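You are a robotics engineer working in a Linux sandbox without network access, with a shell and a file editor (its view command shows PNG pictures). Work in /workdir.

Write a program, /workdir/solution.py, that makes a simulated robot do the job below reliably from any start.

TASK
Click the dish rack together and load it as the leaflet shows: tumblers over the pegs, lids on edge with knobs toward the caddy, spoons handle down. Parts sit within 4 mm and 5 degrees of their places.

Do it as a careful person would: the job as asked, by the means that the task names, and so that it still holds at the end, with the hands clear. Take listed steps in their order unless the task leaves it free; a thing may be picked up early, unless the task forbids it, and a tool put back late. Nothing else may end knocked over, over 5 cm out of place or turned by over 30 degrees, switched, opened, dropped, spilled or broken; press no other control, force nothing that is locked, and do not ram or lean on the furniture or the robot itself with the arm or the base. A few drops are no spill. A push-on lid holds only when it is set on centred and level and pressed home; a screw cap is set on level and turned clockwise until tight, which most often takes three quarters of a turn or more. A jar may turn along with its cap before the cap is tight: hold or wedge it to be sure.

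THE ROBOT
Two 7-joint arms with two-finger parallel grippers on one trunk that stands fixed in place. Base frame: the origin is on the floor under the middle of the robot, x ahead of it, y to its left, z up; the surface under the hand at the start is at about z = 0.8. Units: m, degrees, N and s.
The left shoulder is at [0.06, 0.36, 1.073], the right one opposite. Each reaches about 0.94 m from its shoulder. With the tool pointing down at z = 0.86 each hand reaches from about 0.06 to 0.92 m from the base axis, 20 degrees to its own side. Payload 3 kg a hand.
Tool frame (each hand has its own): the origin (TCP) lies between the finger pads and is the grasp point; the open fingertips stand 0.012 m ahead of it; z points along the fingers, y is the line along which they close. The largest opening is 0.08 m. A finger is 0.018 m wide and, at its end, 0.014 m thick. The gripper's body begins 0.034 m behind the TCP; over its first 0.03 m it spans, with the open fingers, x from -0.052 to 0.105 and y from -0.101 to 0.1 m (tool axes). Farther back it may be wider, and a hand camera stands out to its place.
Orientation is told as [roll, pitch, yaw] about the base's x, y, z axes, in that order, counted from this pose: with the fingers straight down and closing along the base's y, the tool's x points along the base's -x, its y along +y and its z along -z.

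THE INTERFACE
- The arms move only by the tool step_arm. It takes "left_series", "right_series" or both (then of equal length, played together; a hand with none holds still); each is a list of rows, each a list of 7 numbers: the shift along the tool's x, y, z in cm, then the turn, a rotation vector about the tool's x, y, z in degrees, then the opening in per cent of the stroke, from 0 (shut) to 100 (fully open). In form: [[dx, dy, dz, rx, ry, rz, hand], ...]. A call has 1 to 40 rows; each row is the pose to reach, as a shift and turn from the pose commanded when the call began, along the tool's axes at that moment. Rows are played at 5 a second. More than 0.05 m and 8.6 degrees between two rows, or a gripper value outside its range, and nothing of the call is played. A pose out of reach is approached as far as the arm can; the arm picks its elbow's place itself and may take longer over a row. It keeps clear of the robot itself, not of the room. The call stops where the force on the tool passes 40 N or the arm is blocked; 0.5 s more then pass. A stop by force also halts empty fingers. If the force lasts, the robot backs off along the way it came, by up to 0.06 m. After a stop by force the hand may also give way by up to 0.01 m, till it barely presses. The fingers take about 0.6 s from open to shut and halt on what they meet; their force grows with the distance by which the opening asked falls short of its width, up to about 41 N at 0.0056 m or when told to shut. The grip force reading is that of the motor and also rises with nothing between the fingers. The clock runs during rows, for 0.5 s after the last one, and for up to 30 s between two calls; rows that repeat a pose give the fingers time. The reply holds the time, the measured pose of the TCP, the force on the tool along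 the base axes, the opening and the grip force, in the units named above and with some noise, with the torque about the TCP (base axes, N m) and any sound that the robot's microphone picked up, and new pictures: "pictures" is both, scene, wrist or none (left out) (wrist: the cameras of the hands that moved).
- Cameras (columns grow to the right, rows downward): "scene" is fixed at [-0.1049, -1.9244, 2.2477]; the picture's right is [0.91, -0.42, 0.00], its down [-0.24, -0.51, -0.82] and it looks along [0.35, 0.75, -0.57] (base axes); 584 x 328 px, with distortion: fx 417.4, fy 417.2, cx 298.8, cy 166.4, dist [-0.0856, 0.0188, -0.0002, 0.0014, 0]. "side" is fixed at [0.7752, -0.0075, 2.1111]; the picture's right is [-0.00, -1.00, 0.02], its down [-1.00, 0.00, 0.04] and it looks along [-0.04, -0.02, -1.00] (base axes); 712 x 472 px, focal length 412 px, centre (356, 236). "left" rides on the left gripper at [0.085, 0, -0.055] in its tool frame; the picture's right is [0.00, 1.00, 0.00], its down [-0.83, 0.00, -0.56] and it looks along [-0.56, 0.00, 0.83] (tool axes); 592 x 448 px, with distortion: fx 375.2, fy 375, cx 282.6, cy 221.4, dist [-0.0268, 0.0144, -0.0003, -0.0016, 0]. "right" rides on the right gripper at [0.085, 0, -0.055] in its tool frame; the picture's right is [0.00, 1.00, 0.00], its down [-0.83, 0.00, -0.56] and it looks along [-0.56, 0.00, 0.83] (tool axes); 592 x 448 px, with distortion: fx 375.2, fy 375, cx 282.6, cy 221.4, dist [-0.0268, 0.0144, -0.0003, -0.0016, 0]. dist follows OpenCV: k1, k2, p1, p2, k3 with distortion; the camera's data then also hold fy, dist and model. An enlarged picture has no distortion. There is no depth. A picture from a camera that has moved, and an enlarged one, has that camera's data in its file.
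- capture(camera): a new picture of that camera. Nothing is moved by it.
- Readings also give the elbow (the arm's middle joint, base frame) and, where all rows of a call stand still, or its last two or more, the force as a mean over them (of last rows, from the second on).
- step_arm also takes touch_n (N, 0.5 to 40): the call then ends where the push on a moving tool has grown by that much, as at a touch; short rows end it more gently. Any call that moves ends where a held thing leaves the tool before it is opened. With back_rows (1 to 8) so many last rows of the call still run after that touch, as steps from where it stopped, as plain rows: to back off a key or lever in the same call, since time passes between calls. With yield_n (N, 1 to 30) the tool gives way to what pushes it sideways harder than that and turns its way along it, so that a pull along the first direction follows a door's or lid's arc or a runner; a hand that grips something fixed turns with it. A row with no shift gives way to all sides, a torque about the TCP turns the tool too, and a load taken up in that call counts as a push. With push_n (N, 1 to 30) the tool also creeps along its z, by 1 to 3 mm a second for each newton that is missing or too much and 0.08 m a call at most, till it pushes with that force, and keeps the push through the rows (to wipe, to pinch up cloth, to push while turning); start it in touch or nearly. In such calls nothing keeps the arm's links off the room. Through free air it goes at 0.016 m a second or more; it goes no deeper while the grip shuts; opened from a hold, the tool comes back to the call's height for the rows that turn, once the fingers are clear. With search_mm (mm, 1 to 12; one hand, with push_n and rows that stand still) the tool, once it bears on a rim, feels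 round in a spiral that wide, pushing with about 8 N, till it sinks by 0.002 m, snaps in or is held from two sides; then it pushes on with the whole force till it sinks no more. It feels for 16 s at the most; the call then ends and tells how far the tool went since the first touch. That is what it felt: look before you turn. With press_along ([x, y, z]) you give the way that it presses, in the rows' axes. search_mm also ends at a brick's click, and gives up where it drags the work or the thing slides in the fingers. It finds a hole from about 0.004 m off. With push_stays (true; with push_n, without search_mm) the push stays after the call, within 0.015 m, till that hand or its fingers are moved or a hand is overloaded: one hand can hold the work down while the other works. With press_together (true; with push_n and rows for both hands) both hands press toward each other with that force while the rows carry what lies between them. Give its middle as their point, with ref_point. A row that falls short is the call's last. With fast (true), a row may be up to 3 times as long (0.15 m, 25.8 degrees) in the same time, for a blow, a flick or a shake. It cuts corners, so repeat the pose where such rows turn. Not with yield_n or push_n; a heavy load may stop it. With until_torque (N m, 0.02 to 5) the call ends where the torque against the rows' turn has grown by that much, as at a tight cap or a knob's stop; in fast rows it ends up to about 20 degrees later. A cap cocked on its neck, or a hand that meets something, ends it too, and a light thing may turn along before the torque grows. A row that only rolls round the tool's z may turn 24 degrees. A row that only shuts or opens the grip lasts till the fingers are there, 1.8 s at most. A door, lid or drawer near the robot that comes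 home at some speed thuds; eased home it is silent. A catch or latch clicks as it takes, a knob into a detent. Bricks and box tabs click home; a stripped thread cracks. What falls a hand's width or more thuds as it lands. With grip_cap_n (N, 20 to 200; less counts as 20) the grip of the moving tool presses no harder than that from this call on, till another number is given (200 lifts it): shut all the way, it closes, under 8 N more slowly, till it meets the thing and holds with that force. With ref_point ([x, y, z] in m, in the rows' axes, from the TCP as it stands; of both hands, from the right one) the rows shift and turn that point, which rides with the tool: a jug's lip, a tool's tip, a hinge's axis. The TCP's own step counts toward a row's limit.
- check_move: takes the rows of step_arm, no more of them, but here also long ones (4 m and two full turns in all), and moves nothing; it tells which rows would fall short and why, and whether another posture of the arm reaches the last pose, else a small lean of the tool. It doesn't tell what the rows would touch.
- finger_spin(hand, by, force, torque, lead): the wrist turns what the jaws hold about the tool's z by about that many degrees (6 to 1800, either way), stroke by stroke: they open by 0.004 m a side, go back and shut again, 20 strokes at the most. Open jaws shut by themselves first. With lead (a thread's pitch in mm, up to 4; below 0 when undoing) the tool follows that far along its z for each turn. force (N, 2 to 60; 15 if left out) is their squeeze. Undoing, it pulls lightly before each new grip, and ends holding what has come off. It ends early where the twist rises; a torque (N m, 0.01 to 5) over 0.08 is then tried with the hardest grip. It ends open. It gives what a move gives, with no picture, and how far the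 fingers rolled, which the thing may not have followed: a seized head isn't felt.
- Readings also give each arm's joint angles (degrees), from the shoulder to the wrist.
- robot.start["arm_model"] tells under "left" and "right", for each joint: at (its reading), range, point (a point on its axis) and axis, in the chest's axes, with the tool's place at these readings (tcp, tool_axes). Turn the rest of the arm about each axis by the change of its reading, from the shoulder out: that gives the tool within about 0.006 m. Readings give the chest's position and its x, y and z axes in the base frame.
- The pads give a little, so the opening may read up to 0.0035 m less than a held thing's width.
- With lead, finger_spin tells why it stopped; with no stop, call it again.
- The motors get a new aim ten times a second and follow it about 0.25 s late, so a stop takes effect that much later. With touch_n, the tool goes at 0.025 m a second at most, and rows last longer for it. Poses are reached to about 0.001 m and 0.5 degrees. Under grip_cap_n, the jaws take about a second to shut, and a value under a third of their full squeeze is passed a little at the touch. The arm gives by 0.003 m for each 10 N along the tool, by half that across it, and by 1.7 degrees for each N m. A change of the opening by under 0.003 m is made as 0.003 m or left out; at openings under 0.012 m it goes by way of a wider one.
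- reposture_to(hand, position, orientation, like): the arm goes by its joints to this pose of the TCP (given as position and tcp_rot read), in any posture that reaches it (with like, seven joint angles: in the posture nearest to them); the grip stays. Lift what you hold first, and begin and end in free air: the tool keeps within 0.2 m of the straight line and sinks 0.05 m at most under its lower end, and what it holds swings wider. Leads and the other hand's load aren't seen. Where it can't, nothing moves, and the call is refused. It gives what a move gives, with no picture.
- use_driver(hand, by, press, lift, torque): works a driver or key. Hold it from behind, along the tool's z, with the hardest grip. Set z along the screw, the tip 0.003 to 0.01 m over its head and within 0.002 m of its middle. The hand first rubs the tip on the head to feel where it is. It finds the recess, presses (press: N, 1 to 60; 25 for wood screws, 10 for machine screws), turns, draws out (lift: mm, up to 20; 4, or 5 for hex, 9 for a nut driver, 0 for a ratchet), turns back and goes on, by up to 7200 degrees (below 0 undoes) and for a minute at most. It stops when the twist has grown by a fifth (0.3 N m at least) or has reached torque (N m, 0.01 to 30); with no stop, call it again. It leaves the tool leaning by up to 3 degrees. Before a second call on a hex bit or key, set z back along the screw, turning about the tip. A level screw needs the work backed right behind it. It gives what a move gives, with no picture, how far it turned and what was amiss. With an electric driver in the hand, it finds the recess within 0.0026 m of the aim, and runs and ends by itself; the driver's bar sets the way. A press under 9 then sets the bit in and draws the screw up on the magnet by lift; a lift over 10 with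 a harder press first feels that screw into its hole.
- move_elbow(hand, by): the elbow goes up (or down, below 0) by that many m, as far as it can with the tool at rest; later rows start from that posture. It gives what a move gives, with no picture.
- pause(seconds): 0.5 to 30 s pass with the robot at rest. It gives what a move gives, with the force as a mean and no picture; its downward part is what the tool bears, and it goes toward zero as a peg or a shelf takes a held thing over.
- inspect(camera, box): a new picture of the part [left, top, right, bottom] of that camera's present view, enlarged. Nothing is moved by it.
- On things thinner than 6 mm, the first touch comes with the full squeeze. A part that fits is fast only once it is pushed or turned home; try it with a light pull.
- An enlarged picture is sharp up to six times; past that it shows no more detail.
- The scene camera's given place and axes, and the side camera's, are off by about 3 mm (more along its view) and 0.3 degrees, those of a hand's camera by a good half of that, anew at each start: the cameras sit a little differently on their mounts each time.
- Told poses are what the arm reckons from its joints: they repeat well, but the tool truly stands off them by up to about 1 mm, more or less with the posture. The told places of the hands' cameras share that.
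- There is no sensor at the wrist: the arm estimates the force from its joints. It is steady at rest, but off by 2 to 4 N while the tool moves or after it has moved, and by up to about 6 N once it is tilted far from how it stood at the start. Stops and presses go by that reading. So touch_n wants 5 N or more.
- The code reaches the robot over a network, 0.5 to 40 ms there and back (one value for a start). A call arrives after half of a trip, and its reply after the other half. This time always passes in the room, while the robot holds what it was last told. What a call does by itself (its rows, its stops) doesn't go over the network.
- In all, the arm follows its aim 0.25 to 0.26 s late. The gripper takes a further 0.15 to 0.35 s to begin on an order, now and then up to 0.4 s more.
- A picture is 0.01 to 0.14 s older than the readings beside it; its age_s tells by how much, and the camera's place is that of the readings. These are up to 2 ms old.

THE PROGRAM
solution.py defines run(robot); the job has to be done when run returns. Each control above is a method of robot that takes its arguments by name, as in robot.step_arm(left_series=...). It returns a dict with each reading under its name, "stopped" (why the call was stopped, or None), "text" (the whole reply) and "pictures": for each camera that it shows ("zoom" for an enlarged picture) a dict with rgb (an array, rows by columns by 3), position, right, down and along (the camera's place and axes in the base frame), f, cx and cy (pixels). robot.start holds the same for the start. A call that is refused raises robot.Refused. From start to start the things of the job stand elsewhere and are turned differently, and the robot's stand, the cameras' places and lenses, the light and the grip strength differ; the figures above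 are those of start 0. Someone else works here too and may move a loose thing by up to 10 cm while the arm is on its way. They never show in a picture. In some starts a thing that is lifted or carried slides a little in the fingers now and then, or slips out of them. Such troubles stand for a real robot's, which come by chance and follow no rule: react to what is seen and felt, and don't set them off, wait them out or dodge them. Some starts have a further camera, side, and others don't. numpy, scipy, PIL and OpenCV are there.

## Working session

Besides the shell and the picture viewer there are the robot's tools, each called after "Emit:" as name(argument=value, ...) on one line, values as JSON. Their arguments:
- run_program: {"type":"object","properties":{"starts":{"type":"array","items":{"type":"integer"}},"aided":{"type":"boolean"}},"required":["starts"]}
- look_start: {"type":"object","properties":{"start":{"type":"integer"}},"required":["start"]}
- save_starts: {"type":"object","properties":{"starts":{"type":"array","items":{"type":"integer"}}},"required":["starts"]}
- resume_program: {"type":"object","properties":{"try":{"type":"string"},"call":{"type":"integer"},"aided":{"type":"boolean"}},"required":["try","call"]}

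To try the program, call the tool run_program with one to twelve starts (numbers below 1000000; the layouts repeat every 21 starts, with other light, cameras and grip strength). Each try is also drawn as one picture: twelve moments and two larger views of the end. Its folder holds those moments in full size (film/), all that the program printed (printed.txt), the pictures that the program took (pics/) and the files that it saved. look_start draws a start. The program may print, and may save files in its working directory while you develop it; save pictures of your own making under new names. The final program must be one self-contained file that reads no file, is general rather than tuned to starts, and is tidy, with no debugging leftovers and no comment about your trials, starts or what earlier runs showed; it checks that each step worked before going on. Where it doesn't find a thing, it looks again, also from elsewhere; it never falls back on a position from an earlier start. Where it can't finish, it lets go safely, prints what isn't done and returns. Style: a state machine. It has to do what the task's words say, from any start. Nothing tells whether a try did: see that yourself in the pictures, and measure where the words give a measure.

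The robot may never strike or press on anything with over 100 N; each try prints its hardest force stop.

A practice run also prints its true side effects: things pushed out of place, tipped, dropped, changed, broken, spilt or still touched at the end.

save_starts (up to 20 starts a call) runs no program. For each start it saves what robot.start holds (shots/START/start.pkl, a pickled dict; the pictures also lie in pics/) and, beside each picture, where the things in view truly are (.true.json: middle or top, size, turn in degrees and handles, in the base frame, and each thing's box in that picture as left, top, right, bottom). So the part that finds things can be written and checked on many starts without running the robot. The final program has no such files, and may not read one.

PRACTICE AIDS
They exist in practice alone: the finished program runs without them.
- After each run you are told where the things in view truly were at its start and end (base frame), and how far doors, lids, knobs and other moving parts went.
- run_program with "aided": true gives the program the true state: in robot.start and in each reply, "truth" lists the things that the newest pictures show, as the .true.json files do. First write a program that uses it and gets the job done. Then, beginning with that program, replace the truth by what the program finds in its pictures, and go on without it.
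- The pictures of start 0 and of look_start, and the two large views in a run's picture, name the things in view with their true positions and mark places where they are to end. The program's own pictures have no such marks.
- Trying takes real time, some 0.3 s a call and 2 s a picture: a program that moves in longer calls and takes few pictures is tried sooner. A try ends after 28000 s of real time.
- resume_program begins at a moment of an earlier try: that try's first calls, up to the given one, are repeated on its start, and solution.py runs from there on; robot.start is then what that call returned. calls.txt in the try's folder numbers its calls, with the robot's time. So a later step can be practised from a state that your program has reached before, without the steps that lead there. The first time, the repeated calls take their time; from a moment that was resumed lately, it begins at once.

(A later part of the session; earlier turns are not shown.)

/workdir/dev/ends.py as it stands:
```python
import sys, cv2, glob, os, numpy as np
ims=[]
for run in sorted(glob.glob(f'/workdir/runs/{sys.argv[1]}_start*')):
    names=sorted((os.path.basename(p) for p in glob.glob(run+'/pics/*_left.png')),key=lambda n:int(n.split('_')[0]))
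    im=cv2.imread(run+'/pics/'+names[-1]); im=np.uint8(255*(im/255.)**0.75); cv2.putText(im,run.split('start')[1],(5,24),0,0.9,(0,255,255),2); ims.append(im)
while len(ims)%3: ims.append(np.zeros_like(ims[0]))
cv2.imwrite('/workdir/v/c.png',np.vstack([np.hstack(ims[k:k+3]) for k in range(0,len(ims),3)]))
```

Emit:
run_program(starts=[330,331,332,333,334,335,336,337,338,339,340,341])

```text
start 330: the program ran to its end; ended at 934 s after 587 calls; force stops 0; side effects: none; picture: runs/047_start330/film.png
truly, at the start (base frame, m): rack base middle [0.775, -0.187, 0.829], turned -3.0 degrees; small tumbler middle [0.456, -0.512, 0.844], turned -87.0 degrees; small tumbler middle [0.461, -0.617, 0.844], turned -87.0 degrees; small tumbler middle [0.467, -0.722, 0.844], turned -87.0 degrees; small tumbler middle [0.551, -0.507, 0.844], turned -87.0 degrees; small tumbler middle [0.556, -0.612, 0.844], turned -87.0 degrees; small tumbler middle [0.562, -0.716, 0.844], turned -87.0 degrees; rack basket middle [0.839, 0.212, 0.837], turned 66.0 degrees; large washed lid middle [0.846, -0.506, 0.823], turned -87.0 degrees; large washed lid middle [0.856, -0.69, 0.823], turned -87.0 degrees; small washed lid middle [0.676, -0.52, 0.823], turned -87.0 degrees; small washed lid middle [0.685, -0.759, 0.823], turned 116.0 degrees; spoon caddy middle [0.517, 0.322, 0.842], turned -88.0 degrees; red-handled spoon middle [0.497, -0.079, 0.805], turned 83.0 degrees; red-handled spoon middle [0.508, -0.149, 0.805], turned 87.0 degrees; red-handled spoon middle [0.512, -0.2, 0.805], turned 90.0 degrees
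truly, at the end (base frame, m): rack base middle [0.76, -0.139, 0.829], turned 0.0 degrees; small tumbler middle [0.809, -0.139, 0.854], turned 18.0 degrees; small tumbler middle [0.713, -0.038, 0.854], turned -75.0 degrees; small tumbler middle [0.713, -0.239, 0.854], turned -45.0 degrees; small tumbler middle [0.809, -0.038, 0.854], turned -147.0 degrees; small tumbler middle [0.809, -0.239, 0.854], turned -12.0 degrees; small tumbler middle [0.712, -0.139, 0.854], turned -60.0 degrees; rack basket middle [0.761, -0.14, 0.979], turned -180.0 degrees; large washed lid middle [0.761, -0.016, 1.04], turned 180.0 degrees; large washed lid middle [0.761, -0.086, 1.04], turned 179.0 degrees; small washed lid middle [0.761, -0.156, 1.02], turned 162.0 degrees; small washed lid middle [0.761, -0.225, 1.023], turned -175.0 degrees; spoon caddy middle [0.762, -0.296, 1.003], turned -180.0 degrees; red-handled spoon middle [0.681, -0.294, 1.045], turned -180.0 degrees; red-handled spoon middle [0.723, -0.296, 1.045], turned -180.0 degrees; red-handled spoon middle [0.842, -0.295, 1.045], turned 170.0 degrees
The rack is clicked together and loaded.

start 331: the program ran to its end; ended at 1051 s after 653 calls; force stops 0; side effects: none; picture: runs/047_start331/film.png
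truly, at the start (base frame, m): rack base middle [0.757, -0.117, 0.829], turned -177.0 degrees; small tumbler middle [0.462, -0.404, 0.844], turned -90.0 degrees; small tumbler middle [0.462, -0.509, 0.844], turned -90.0 degrees; small tumbler middle [0.463, -0.614, 0.844], turned -90.0 degrees; small tumbler middle [0.557, -0.404, 0.844], turned -90.0 degrees; small tumbler middle [0.557, -0.509, 0.844], turned -90.0 degrees; small tumbler middle [0.558, -0.614, 0.844], turned -90.0 degrees; rack basket middle [0.905, 0.289, 0.837], turned -4.0 degrees; large washed lid middle [0.852, -0.416, 0.823], turned -90.0 degrees; large washed lid middle [0.853, -0.601, 0.823], turned -90.0 degrees; small washed lid middle [0.682, -0.423, 0.823], turned -90.0 degrees; small washed lid middle [0.683, -0.588, 0.823], turned -90.0 degrees; spoon caddy middle [0.667, 0.406, 0.842], turned -75.0 degrees; red-handled spoon middle [0.492, 0.055, 0.805], turned 88.0 degrees; red-handled spoon middle [0.483, -0.016, 0.805], turned 90.0 degrees; red-handled spoon middle [0.536, -0.071, 0.805], turned 85.0 degrees
truly, at the end (base frame, m): rack base middle [0.761, -0.11, 0.829], turned -180.0 degrees; small tumbler middle [0.809, -0.109, 0.854], turned 1.0 degrees; small tumbler middle [0.713, -0.011, 0.854], turned -101.0 degrees; small tumbler middle [0.713, -0.21, 0.854], turned 15.0 degrees; small tumbler middle [0.809, -0.01, 0.854], turned -150.0 degrees; small tumbler middle [0.809, -0.209, 0.854], turned -1.0 degrees; small tumbler middle [0.713, -0.11, 0.854], turned -76.0 degrees; rack basket middle [0.762, -0.111, 0.979], turned -179.0 degrees; large washed lid middle [0.76, 0.013, 1.04], turned -179.0 degrees; large washed lid middle [0.762, -0.057, 1.04], turned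 180.0 degrees; small washed lid middle [0.762, -0.128, 1.02], turned 175.0 degrees; small washed lid middle [0.763, -0.198, 1.02], turned 151.0 degrees; spoon caddy middle [0.764, -0.267, 1.003], turned -179.0 degrees; red-handled spoon middle [0.683, -0.267, 1.045], turned -179.0 degrees; red-handled spoon middle [0.722, -0.266, 1.045], turned -179.0 degrees; red-handled spoon middle [0.763, -0.266, 1.045], turned -179.0 degrees
approach: the tumbler is no longer where it was
The rack is clicked together and loaded.

start 332: the program ran to its end; ended at 1187 s after 702 calls; force stops 0; side effects: none; picture: runs/047_start332/film.png
truly, at the start (base frame, m): rack base middle [0.731, -0.092, 0.829], turned 178.0 degrees; small tumbler middle [0.47, -0.387, 0.844], turned -93.0 degrees; small tumbler middle [0.465, -0.492, 0.844], turned -93.0 degrees; small tumbler middle [0.46, -0.597, 0.844], turned -93.0 degrees; small tumbler middle [0.564, -0.392, 0.844], turned -93.0 degrees; small tumbler middle [0.56, -0.496, 0.844], turned -93.0 degrees; small tumbler middle [0.555, -0.601, 0.844], turned -93.0 degrees; rack basket middle [0.869, 0.246, 0.837], turned -96.0 degrees; large washed lid middle [0.858, -0.42, 0.823], turned -93.0 degrees; large washed lid middle [0.85, -0.605, 0.823], turned -93.0 degrees; small washed lid middle [0.688, -0.417, 0.823], turned -93.0 degrees; small washed lid middle [0.681, -0.582, 0.823], turned -93.0 degrees; spoon caddy middle [0.561, 0.446, 0.842], turned -138.0 degrees; red-handled spoon middle [0.49, 0.03, 0.805], turned 78.0 degrees; red-handled spoon middle [0.511, -0.048, 0.805], turned 90.0 degrees; red-handled spoon middle [0.501, -0.104, 0.805], turned 85.0 degrees
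truly, at the end (base frame, m): rack base middle [0.762, -0.091, 0.829], turned -180.0 degrees; small tumbler middle [0.81, -0.09, 0.854], turned -1.0 degrees; small tumbler middle [0.81, -0.191, 0.854], turned -20.0 degrees; small tumbler middle [0.714, -0.091, 0.854], turned 11.0 degrees; small tumbler middle [0.81, 0.011, 0.854], turned -153.0 degrees; small tumbler middle [0.715, -0.191, 0.854], turned 92.0 degrees; small tumbler middle [0.714, 0.01, 0.854], turned -95.0 degrees; rack basket middle [0.763, -0.091, 0.979], turned 180.0 degrees; large washed lid middle [0.763, 0.032, 1.04], turned -180.0 degrees; large washed lid middle [0.763, -0.038, 1.04], turned 179.0 degrees; small washed lid middle [0.763, -0.107, 1.022], turned 177.0 degrees; small washed lid middle [0.763, -0.176, 1.023], turned 177.0 degrees; spoon caddy middle [0.764, -0.248, 1.003], turned 180.0 degrees; red-handled spoon middle [0.685, -0.246, 1.045], turned 180.0 degrees; red-handled spoon middle [0.722, -0.245, 1.045], turned -180.0 degrees; red-handled spoon middle [0.763, -0.247, 1.045], turned -180.0 degrees
carry: the tumbler has left the hand
approach: the tumbler is no longer where it was
The rack is clicked together and loaded.

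start 333: the program ran to its end; ended at 934 s after 604 calls; force stops 0; side effects: none; picture: runs/047_start333/film.png
truly, at the start (base frame, m): rack base middle [0.803, -0.114, 0.829], turned 6.0 degrees; small tumbler middle [0.464, -0.414, 0.844], turned -89.0 degrees; small tumbler middle [0.466, -0.519, 0.844], turned -89.0 degrees; small tumbler middle [0.468, -0.624, 0.844], turned -89.0 degrees; small tumbler middle [0.559, -0.412, 0.844], turned -89.0 degrees; small tumbler middle [0.561, -0.517, 0.844], turned -89.0 degrees; small tumbler middle [0.563, -0.622, 0.844], turned -89.0 degrees; rack basket middle [0.888, 0.323, 0.837], turned 28.0 degrees; large washed lid middle [0.854, -0.421, 0.823], turned -89.0 degrees; large washed lid middle [0.865, -0.691, 0.823], turned -168.0 degrees; small washed lid middle [0.684, -0.43, 0.823], turned -89.0 degrees; small washed lid middle [0.692, -0.628, 0.823], turned 4.0 degrees; spoon caddy middle [0.534, 0.403, 0.842], turned -12.0 degrees; red-handled spoon middle [0.516, 0.027, 0.805], turned 80.0 degrees; red-handled spoon middle [0.564, -0.043, 0.805], turned 91.0 degrees; red-handled spoon middle [0.522, -0.108, 0.805], turned 88.0 degrees
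truly, at the end (base frame, m): rack base middle [0.77, -0.1, 0.829], turned 0.0 degrees; small tumbler middle [0.819, -0.1, 0.854], turned 15.0 degrees; small tumbler middle [0.724, 0.001, 0.854], turned -85.0 degrees; small tumbler middle [0.721, -0.2, 0.854], turned 21.0 degrees; small tumbler middle [0.819, 0.001, 0.854], turned -161.0 degrees; small tumbler middle [0.821, -0.2, 0.854], turned -14.0 degrees; small tumbler middle [0.723, -0.1, 0.854], turned -76.0 degrees; rack basket middle [0.771, -0.101, 0.979], turned -180.0 degrees; large washed lid middle [0.771, 0.023, 1.04], turned 180.0 degrees; large washed lid middle [0.772, -0.047, 1.04], turned -179.0 degrees; small washed lid middle [0.772, -0.116, 1.023], turned 179.0 degrees; small washed lid middle [0.771, -0.186, 1.022], turned 1.0 degrees; spoon caddy middle [0.771, -0.256, 1.003], turned 0.0 degrees; red-handled spoon middle [0.69, -0.256, 1.045], turned 180.0 degrees; red-handled spoon middle [0.73, -0.256, 1.045], turned -180.0 degrees; red-handled spoon middle [0.772, -0.255, 1.045], turned -180.0 degrees
The rack is clicked together and loaded.

start 334: the program ran to its end; ended at 1038 s after 645 calls; force stops 0; side effects: none; picture: runs/047_start334/film.png
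truly, at the start (base frame, m): rack base middle [0.797, -0.067, 0.829], turned 178.0 degrees; small tumbler middle [0.499, -0.357, 0.844], turned -90.0 degrees; small tumbler middle [0.499, -0.462, 0.844], turned -90.0 degrees; small tumbler middle [0.499, -0.567, 0.844], turned -90.0 degrees; small tumbler middle [0.594, -0.357, 0.844], turned -90.0 degrees; small tumbler middle [0.594, -0.462, 0.844], turned -90.0 degrees; small tumbler middle [0.594, -0.567, 0.844], turned -90.0 degrees; rack basket middle [0.864, 0.33, 0.837], turned 178.0 degrees; large washed lid middle [0.889, -0.373, 0.823], turned -90.0 degrees; large washed lid middle [0.889, -0.558, 0.823], turned -90.0 degrees; small washed lid middle [0.719, -0.378, 0.823], turned -90.0 degrees; small washed lid middle [0.719, -0.543, 0.823], turned -90.0 degrees; spoon caddy middle [0.584, 0.486, 0.842], turned -175.0 degrees; red-handled spoon middle [0.555, 0.074, 0.805], turned 94.0 degrees; red-handled spoon middle [0.565, 0.013, 0.805], turned 91.0 degrees; red-handled spoon middle [0.58, -0.052, 0.805], turned 86.0 degrees
truly, at the end (base frame, m): rack base middle [0.781, -0.079, 0.829], turned 180.0 degrees; small tumbler middle [0.829, -0.08, 0.854], turned -3.0 degrees; small tumbler middle [0.734, 0.022, 0.854], turned -76.0 degrees; small tumbler middle [0.732, -0.178, 0.854], turned 1.0 degrees; small tumbler middle [0.83, 0.021, 0.854], turned -166.0 degrees; small tumbler middle [0.828, -0.179, 0.854], turned -15.0 degrees; small tumbler middle [0.733, -0.078, 0.854], turned -32.0 degrees; rack basket middle [0.781, -0.079, 0.979], turned 179.0 degrees; large washed lid middle [0.783, 0.046, 1.04], turned 180.0 degrees; large washed lid middle [0.782, -0.024, 1.04], turned 178.0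 degrees; small washed lid middle [0.781, -0.093, 1.023], turned 180.0 degrees; small washed lid middle [0.781, -0.164, 1.023], turned 177.0 degrees; spoon caddy middle [0.78, -0.234, 1.003], turned -1.0 degrees; red-handled spoon middle [0.699, -0.231, 1.045], turned 180.0 degrees; red-handled spoon middle [0.739, -0.232, 1.045], turned 179.0 degrees; red-handled spoon middle [0.779, -0.232, 1.045], turned 179.0 degrees
approach: the spoon is no longer where it was
The rack is clicked together and loaded.

start 335: the program ran to its end; ended at 1110 s after 681 calls; force stops 0; side effects: none; picture: runs/047_start335/film.png
truly, at the start (base frame, m): rack base middle [0.781, -0.106, 0.829], turned 176.0 degrees; small tumbler middle [0.473, -0.395, 0.844], turned -90.0 degrees; small tumbler middle [0.473, -0.5, 0.844], turned -90.0 degrees; small tumbler middle [0.473, -0.605, 0.844], turned -90.0 degrees; small tumbler middle [0.568, -0.395, 0.844], turned -90.0 degrees; small tumbler middle [0.568, -0.5, 0.844], turned -90.0 degrees; small tumbler middle [0.568, -0.605, 0.844], turned -90.0 degrees; rack basket middle [0.907, 0.325, 0.837], turned -129.0 degrees; large washed lid middle [0.863, -0.41, 0.823], turned -90.0 degrees; large washed lid middle [0.844, -0.681, 0.823], turned 86.0 degrees; small washed lid middle [0.693, -0.415, 0.823], turned -90.0 degrees; small washed lid middle [0.682, -0.595, 0.823], turned 175.0 degrees; spoon caddy middle [0.525, 0.457, 0.842], turned -51.0 degrees; red-handled spoon middle [0.537, 0.036, 0.805], turned 85.0 degrees; red-handled spoon middle [0.541, -0.034, 0.805], turned 84.0 degrees; red-handled spoon middle [0.519, -0.114, 0.805], turned 88.0 degrees
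truly, at the end (base frame, m): rack base middle [0.761, -0.089, 0.829], turned -180.0 degrees; small tumbler middle [0.809, -0.089, 0.854], turned 1.0 degrees; small tumbler middle [0.713, 0.01, 0.854], turned -88.0 degrees; small tumbler middle [0.713, -0.189, 0.854], turned 15.0 degrees; small tumbler middle [0.809, 0.012, 0.854], turned -149.0 degrees; small tumbler middle [0.809, -0.189, 0.854], turned -15.0 degrees; small tumbler middle [0.713, -0.089, 0.854], turned -76.0 degrees; rack basket middle [0.761, -0.089, 0.979], turned -180.0 degrees; large washed lid middle [0.76, 0.035, 1.04], turned 180.0 degrees; large washed lid middle [0.761, -0.034, 1.04], turned -1.0 degrees; small washed lid middle [0.761, -0.104, 1.023], turned 179.0 degrees; small washed lid middle [0.761, -0.175, 1.021], turned -178.0 degrees; spoon caddy middle [0.762, -0.244, 1.003], turned -180.0 degrees; red-handled spoon middle [0.68, -0.245, 1.045], turned -179.0 degrees; red-handled spoon middle [0.72, -0.243, 1.045], turned -179.0 degrees; red-handled spoon middle [0.761, -0.243, 1.045], turned -179.0 degrees
grasp: the panel has left the hand
approach: the tumbler is no longer where it was
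The rack is clicked together and loaded.

start 336: the program ran to its end; ended at 855 s after 589 calls; force stops 0; side effects: none; picture: runs/047_start336/film.png
truly, at the start (base frame, m): rack base middle [0.881, 0.0, 0.829], turned -80.0 degrees; small tumbler middle [0.47, -0.372, 0.844], turned -93.0 degrees; small tumbler middle [0.465, -0.477, 0.844], turned -93.0 degrees; small tumbler middle [0.46, -0.581, 0.844], turned -93.0 degrees; small tumbler middle [0.564, -0.376, 0.844], turned -93.0 degrees; small tumbler middle [0.56, -0.481, 0.844], turned -93.0 degrees; small tumbler middle [0.555, -0.586, 0.844], turned -93.0 degrees; rack basket middle [0.877, 0.356, 0.837], turned -93.0 degrees; large washed lid middle [0.859, -0.404, 0.823], turned -93.0 degrees; large washed lid middle [0.85, -0.589, 0.823], turned -93.0 degrees; small washed lid middle [0.691, -0.431, 0.823], turned -83.0 degrees; small washed lid middle [0.686, -0.593, 0.823], turned 11.0 degrees; spoon caddy middle [0.5, 0.463, 0.842], turned 51.0 degrees; red-handled spoon middle [0.528, 0.023, 0.805], turned 96.0 degrees; red-handled spoon middle [0.484, -0.047, 0.805], turned 91.0 degrees; red-handled spoon middle [0.545, -0.102, 0.805], turned 94.0 degrees
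truly, at the end (base frame, m): rack base middle [0.76, -0.02, 0.829], turned -4.0 degrees; small tumbler middle [0.809, -0.024, 0.854], turned -36.0 degrees; small tumbler middle [0.72, 0.084, 0.854], turned -83.0 degrees; small tumbler middle [0.706, -0.117, 0.854], turned 22.0 degrees; small tumbler middle [0.815, 0.076, 0.854], turned 7.0 degrees; small tumbler middle [0.802, -0.123, 0.854], turned -7.0 degrees; small tumbler middle [0.713, -0.016, 0.854], turned -36.0 degrees; rack basket middle [0.761, -0.019, 0.979], turned 176.0 degrees; large washed lid middle [0.77, 0.105, 1.04], turned 175.0 degrees; large washed lid middle [0.765, 0.035, 1.04], turned 175.0 degrees; small washed lid middle [0.759, -0.034, 1.023], turned 173.0 degrees; small washed lid middle [0.754, -0.104, 1.023], turned -4.0 degrees; spoon caddy middle [0.749, -0.174, 1.003], turned -4.0 degrees; red-handled spoon middle [0.709, -0.17, 1.045], turned 176.0 degrees; red-handled spoon middle [0.75, -0.166, 1.045], turned 176.0 degrees; red-handled spoon middle [0.829, -0.18, 1.045], turned 176.0 degrees
The rack is clicked together and loaded.

start 337: the program ran to its end; ended at 1051 s after 661 calls; force stops 0; side effects: none; picture: runs/047_start337/film.png
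truly, at the start (base frame, m): rack base middle [0.874, -0.021, 0.829], turned -97.0 degrees; small tumbler middle [0.469, -0.418, 0.844], turned -91.0 degrees; small tumbler middle [0.468, -0.523, 0.844], turned -91.0 degrees; small tumbler middle [0.467, -0.628, 0.844], turned -91.0 degrees; small tumbler middle [0.564, -0.419, 0.844], turned -91.0 degrees; small tumbler middle [0.563, -0.524, 0.844], turned -91.0 degrees; small tumbler middle [0.562, -0.629, 0.844], turned -91.0 degrees; rack basket middle [0.831, 0.325, 0.837], turned -174.0 degrees; large washed lid middle [0.859, -0.438, 0.823], turned -91.0 degrees; large washed lid middle [0.857, -0.623, 0.823], turned -91.0 degrees; small washed lid middle [0.692, -0.324, 0.822], turned 110.0 degrees; small washed lid middle [0.687, -0.606, 0.823], turned -91.0 degrees; spoon caddy middle [0.572, 0.456, 0.842], turned -94.0 degrees; red-handled spoon middle [0.518, 0.041, 0.805], turned 89.0 degrees; red-handled spoon middle [0.54, -0.039, 0.805], turned 82.0 degrees; red-handled spoon middle [0.5, -0.111, 0.805], turned 95.0 degrees
truly, at the end (base frame, m): rack base middle [0.761, -0.07, 0.829], turned 176.0 degrees; small tumbler middle [0.808, -0.073, 0.854], turned 10.0 degrees; small tumbler middle [0.722, 0.034, 0.854], turned -79.0 degrees; small tumbler middle [0.705, -0.166, 0.854], turned 15.0 degrees; small tumbler middle [0.817, 0.026, 0.854], turned -168.0 degrees; small tumbler middle [0.801, -0.173, 0.854], turned -5.0 degrees; small tumbler middle [0.712, -0.066, 0.854], turned -85.0 degrees; rack basket middle [0.761, -0.069, 0.979], turned 176.0 degrees; large washed lid middle [0.77, 0.054, 1.04], turned 175.0 degrees; large washed lid middle [0.765, -0.015, 1.04], turned 175.0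 degrees; small washed lid middle [0.759, -0.084, 1.023], turned -4.0 degrees; small washed lid middle [0.754, -0.154, 1.023], turned 174.0 degrees; spoon caddy middle [0.75, -0.225, 1.003], turned 176.0 degrees; red-handled spoon middle [0.671, -0.218, 1.045], turned 176.0 degrees; red-handled spoon middle [0.711, -0.221, 1.045], turned 176.0 degrees; red-handled spoon middle [0.75, -0.224, 1.045], turned 176.0 degrees
grasp: the base has left the hand
grasp: the tumbler has left the hand
The rack is clicked together and loaded.

start 338: the program ran to its end; ended at 1043 s after 624 calls; force stops 0; side effects: none; picture: runs/047_start338/film.png
truly, at the start (base frame, m): rack base middle [0.745, -0.072, 0.829], turned 171.0 degrees; small tumbler middle [0.46, -0.369, 0.844], turned -91.0 degrees; small tumbler middle [0.458, -0.474, 0.844], turned -91.0 degrees; small tumbler middle [0.456, -0.579, 0.844], turned -91.0 degrees; small tumbler middle [0.555, -0.371, 0.844], turned -91.0 degrees; small tumbler middle [0.553, -0.476, 0.844], turned -91.0 degrees; small tumbler middle [0.551, -0.581, 0.844], turned -91.0 degrees; rack basket middle [0.904, 0.353, 0.837], turned -160.0 degrees; large washed lid middle [0.849, -0.391, 0.823], turned -91.0 degrees; large washed lid middle [0.846, -0.576, 0.823], turned -91.0 degrees; small washed lid middle [0.679, -0.393, 0.823], turned -91.0 degrees; small washed lid middle [0.684, -0.633, 0.823], turned 10.0 degrees; spoon caddy middle [0.606, 0.473, 0.842], turned 0.0 degrees; red-handled spoon middle [0.486, 0.096, 0.805], turned 83.0 degrees; red-handled spoon middle [0.512, 0.024, 0.805], turned 95.0 degrees; red-handled spoon middle [0.512, -0.044, 0.805], turned 89.0 degrees
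truly, at the end (base frame, m): rack base middle [0.76, -0.08, 0.829], turned -180.0 degrees; small tumbler middle [0.809, -0.079, 0.854], turned -2.0 degrees; small tumbler middle [0.712, 0.02, 0.854], turned -107.0 degrees; small tumbler middle [0.712, -0.182, 0.854], turned 16.0 degrees; small tumbler middle [0.81, 0.021, 0.854], turned -151.0 degrees; small tumbler middle [0.809, -0.179, 0.854], turned -16.0 degrees; small tumbler middle [0.713, -0.08, 0.854], turned -77.0 degrees; rack basket middle [0.761, -0.08, 0.979], turned -180.0 degrees; large washed lid middle [0.761, 0.044, 1.04], turned -180.0 degrees; large washed lid middle [0.761, -0.026, 1.04], turned 180.0 degrees; small washed lid middle [0.761, -0.097, 1.021], turned 174.0 degrees; small washed lid middle [0.761, -0.165, 1.023], turned 0.0 degrees; spoon caddy middle [0.762, -0.236, 1.003], turned 0.0 degrees; red-handled spoon middle [0.682, -0.235, 1.045], turned -179.0 degrees; red-handled spoon middle [0.762, -0.235, 1.045], turned -180.0 degrees; red-handled spoon middle [0.72, -0.235, 1.045], turned -179.0 degrees
approach: the spoon is no longer where it was
The rack is clicked together and loaded.

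start 339: the program ran to its end; ended at 1188 s after 727 calls; force stops 3, the hardest at 40 N; side effects: none; picture: runs/047_start339/film.png
truly, at the start (base frame, m): rack base middle [0.797, -0.098, 0.829], turned -163.0 degrees; small tumbler middle [0.467, -0.405, 0.844], turned -91.0 degrees; small tumbler middle [0.464, -0.51, 0.844], turned -91.0 degrees; small tumbler middle [0.461, -0.615, 0.844], turned -91.0 degrees; small tumbler middle [0.561, -0.408, 0.844], turned -91.0 degrees; small tumbler middle [0.559, -0.513, 0.844], turned -91.0 degrees; small tumbler middle [0.556, -0.618, 0.844], turned -91.0 degrees; rack basket middle [0.726, 0.358, 0.837], turned 177.0 degrees; large washed lid middle [0.856, -0.43, 0.823], turned -91.0 degrees; large washed lid middle [0.851, -0.615, 0.823], turned -91.0 degrees; small washed lid middle [0.686, -0.431, 0.823], turned -91.0 degrees; small washed lid middle [0.682, -0.596, 0.823], turned -91.0 degrees; spoon caddy middle [0.517, 0.431, 0.842], turned -63.0 degrees; red-handled spoon middle [0.5, 0.044, 0.805], turned 92.0 degrees; red-handled spoon middle [0.526, -0.021, 0.805], turned 100.0 degrees; red-handled spoon middle [0.516, -0.099, 0.805], turned 99.0 degrees
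truly, at the end (base frame, m): rack base middle [0.76, -0.1, 0.829], turned 180.0 degrees; small tumbler middle [0.809, -0.1, 0.854], turned -3.0 degrees; small tumbler middle [0.713, 0.001, 0.854], turned -79.0 degrees; small tumbler middle [0.712, -0.2, 0.854], turned 12.0 degrees; small tumbler middle [0.809, 0.001, 0.854], turned -152.0 degrees; small tumbler middle [0.808, -0.2, 0.854], turned -17.0 degrees; small tumbler middle [0.713, -0.1, 0.854], turned -76.0 degrees; rack basket middle [0.761, -0.1, 0.979], turned 180.0 degrees; large washed lid middle [0.762, 0.024, 1.04], turned -180.0 degrees; large washed lid middle [0.762, -0.046, 1.04], turned 179.0 degrees; small washed lid middle [0.761, -0.115, 1.023], turned 179.0 degrees; small washed lid middle [0.761, -0.186, 1.022], turned 169.0 degrees; spoon caddy middle [0.725, 0.472, 0.818], turned -53.0 degrees; red-handled spoon middle [0.5, 0.044, 0.805], turned 92.0 degrees; red-handled spoon middle [0.526, -0.021, 0.805], turned 100.0 degrees; red-handled spoon middle [0.516, -0.099, 0.805], turned 99.0 degrees
approach: the tumbler is no longer where it was
carry: the caddy has left the hand
grasp: the jaws missed the caddy
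grasp: the jaws missed the caddy
grasp: the jaws missed the caddy
grasp: the jaws missed the caddy
grasp: the jaws missed the caddy
grasp: the jaws missed the caddy
Not done: caddy, spoon 1, spoon 2, spoon 3, spoon 4, spoon 5

start 340: the program ran to its end; ended at 887 s after 582 calls; force stops 0; side effects: none; picture: runs/047_start340/film.png
truly, at the start (base frame, m): rack base middle [0.736, -0.169, 0.829], turned -175.0 degrees; small tumbler middle [0.477, -0.473, 0.844], turned -89.0 degrees; small tumbler middle [0.48, -0.578, 0.844], turned -89.0 degrees; small tumbler middle [0.482, -0.683, 0.844], turned -89.0 degrees; small tumbler middle [0.572, -0.471, 0.844], turned -89.0 degrees; small tumbler middle [0.575, -0.576, 0.844], turned -89.0 degrees; small tumbler middle [0.577, -0.681, 0.844], turned -89.0 degrees; rack basket middle [0.919, 0.285, 0.837], turned -25.0 degrees; large washed lid middle [0.868, -0.48, 0.823], turned -89.0 degrees; large washed lid middle [0.872, -0.665, 0.823], turned -89.0 degrees; small washed lid middle [0.698, -0.488, 0.823], turned -89.0 degrees; small washed lid middle [0.712, -0.685, 0.823], turned 84.0 degrees; spoon caddy middle [0.537, 0.394, 0.842], turned -158.0 degrees; red-handled spoon middle [0.496, -0.016, 0.805], turned 103.0 degrees; red-handled spoon middle [0.507, -0.089, 0.805], turned 91.0 degrees; red-handled spoon middle [0.499, -0.152, 0.805], turned 83.0 degrees
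truly, at the end (base frame, m): rack base middle [0.76, -0.109, 0.829], turned -180.0 degrees; small tumbler middle [0.808, -0.108, 0.854], turned 13.0 degrees; small tumbler middle [0.713, -0.007, 0.854], turned -74.0 degrees; small tumbler middle [0.713, -0.208, 0.854], turned -58.0 degrees; small tumbler middle [0.809, -0.008, 0.854], turned -148.0 degrees; small tumbler middle [0.81, -0.208, 0.854], turned -16.0 degrees; small tumbler middle [0.712, -0.108, 0.854], turned -62.0 degrees; rack basket middle [0.761, -0.109, 0.979], turned -180.0 degrees; large washed lid middle [0.76, 0.015, 1.04], turned 180.0 degrees; large washed lid middle [0.761, -0.056, 1.04], turned 179.0 degrees; small washed lid middle [0.761, -0.124, 1.023], turned 179.0 degrees; small washed lid middle [0.761, -0.194, 1.023], turned -2.0 degrees; spoon caddy middle [0.761, -0.265, 1.003], turned 180.0 degrees; red-handled spoon middle [0.682, -0.263, 1.045], turned 180.0 degrees; red-handled spoon middle [0.72, -0.263, 1.045], turned -180.0 degrees; red-handled spoon middle [0.762, -0.264, 1.045], turned 180.0 degrees
The rack is clicked together and loaded.

start 341: the program ran to its end; ended at 1054 s after 633 calls; force stops 0; side effects: none; picture: runs/047_start341/film.png
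truly, at the start (base frame, m): rack base middle [0.813, -0.056, 0.829], turned -79.0 degrees; small tumbler middle [0.463, -0.438, 0.844], turned -87.0 degrees; small tumbler middle [0.468, -0.543, 0.844], turned -87.0 degrees; small tumbler middle [0.474, -0.648, 0.844], turned -87.0 degrees; small tumbler middle [0.557, -0.433, 0.844], turned -87.0 degrees; small tumbler middle [0.563, -0.538, 0.844], turned -87.0 degrees; small tumbler middle [0.568, -0.643, 0.844], turned -87.0 degrees; rack basket middle [0.944, 0.343, 0.837], turned -57.0 degrees; large washed lid middle [0.848, -0.325, 0.822], turned 7.0 degrees; large washed lid middle [0.867, -0.662, 0.823], turned -171.0 degrees; small washed lid middle [0.683, -0.447, 0.823], turned -87.0 degrees; small washed lid middle [0.675, -0.626, 0.823], turned -175.0 degrees; spoon caddy middle [0.494, 0.451, 0.842], turned 52.0 degrees; red-handled spoon middle [0.495, 0.025, 0.805], turned 98.0 degrees; red-handled spoon middle [0.52, -0.048, 0.805], turned 94.0 degrees; red-handled spoon middle [0.507, -0.115, 0.805], turned 88.0 degrees
truly, at the end (base frame, m): rack base middle [0.761, -0.061, 0.829], turned -176.0 degrees; small tumbler middle [0.809, -0.057, 0.854], turned 20.0 degrees; small tumbler middle [0.706, 0.036, 0.854], turned -70.0 degrees; small tumbler middle [0.72, -0.165, 0.854], turned 24.0 degrees; small tumbler middle [0.802, 0.043, 0.854], turned -159.0 degrees; small tumbler middle [0.817, -0.157, 0.854], turned -7.0 degrees; small tumbler middle [0.713, -0.064, 0.854], turned -69.0 degrees; rack basket middle [0.761, -0.062, 0.979], turned -176.0 degrees; large washed lid middle [0.753, 0.062, 1.04], turned -179.0 degrees; large washed lid middle [0.758, -0.007, 1.04], turned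 -175.0 degrees; small washed lid middle [0.762, -0.078, 1.02], turned 168.0 degrees; small washed lid middle [0.767, -0.146, 1.023], turned -176.0 degrees; spoon caddy middle [0.771, -0.217, 1.003], turned 4.0 degrees; red-handled spoon middle [0.692, -0.221, 1.045], turned -177.0 degrees; red-handled spoon middle [0.732, -0.219, 1.045], turned -177.0 degrees; red-handled spoon middle [0.771, -0.217, 1.045], turned -177.0 degrees
approach: the spoon is no longer where it was
The rack is clicked together and loaded.
```

```bash
cd /workdir; python dev/ends.py 047; cp v/c.png v/d.png; ls runs/047_start339/pics | grep png | sort -n | tail -135 | tr '\n' ' '
```

```text
362_left.png 363_right.png 369_left.png 370_right.png 373_right.png 375_right.png 384_right.png 385_left.png 387_right.png 388_left.png 394_right.png 395_left.png 400_right.png 402_right.png 413_right.png 414_left.png 416_right.png 417_left.png 424_right.png 425_left.png 429_right.png 431_right.png 442_right.png 443_left.png 445_right.png 446_left.png 452_right.png 453_left.png 457_right.png 459_right.png 469_right.png 470_left.png 472_right.png 473_left.png 479_right.png 480_left.png 484_left.png 486_left.png 498_left.png 500_left.png 502_left.png 504_left.png 506_left.png 508_left.png 511_left.png 513_left.png 517_right.png 519_right.png 521_right.png 523_right.png 525_right.png 527_right.png 530_right.png 537_left.png 539_left.png 549_left.png 551_left.png 553_left.png 555_left.png 557_left.png 559_left.png 561_left.png 564_left.png 568_right.png 570_right.png 572_right.png 574_right.png 576_right.png 578_right.png 584_left.png 586_left.png 596_left.png 598_left.png 600_left.png 602_left.png 604_left.png 606_left.png 608_left.png 610_left.png 615_right.png 617_right.png 619_right.png 621_right.png 623_right.png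 625_right.png 631_left.png 633_left.png 643_left.png 645_left.png 647_left.png 649_left.png 651_left.png 653_left.png 655_left.png 657_left.png 661_right.png 663_right.png 666_right.png 668_right.png 670_right.png 672_right.png 677_left.png 679_left.png 690_left.png 694_left.png 696_left.png 698_left.png 700_left.png 702_left.png 704_left.png 706_left.png 710_right.png 712_right.png 714_right.png 716_right.png 718_right.png 720_right.png 726_left.png 728_left.png 738_left.png 740_left.png 742_left.png 744_left.png 746_left.png 748_left.png 750_left.png 752_left.png 756_right.png 758_right.png 760_right.png 762_right.png 764_right.png 767_right.png 772_left.png 774_left.png 
```

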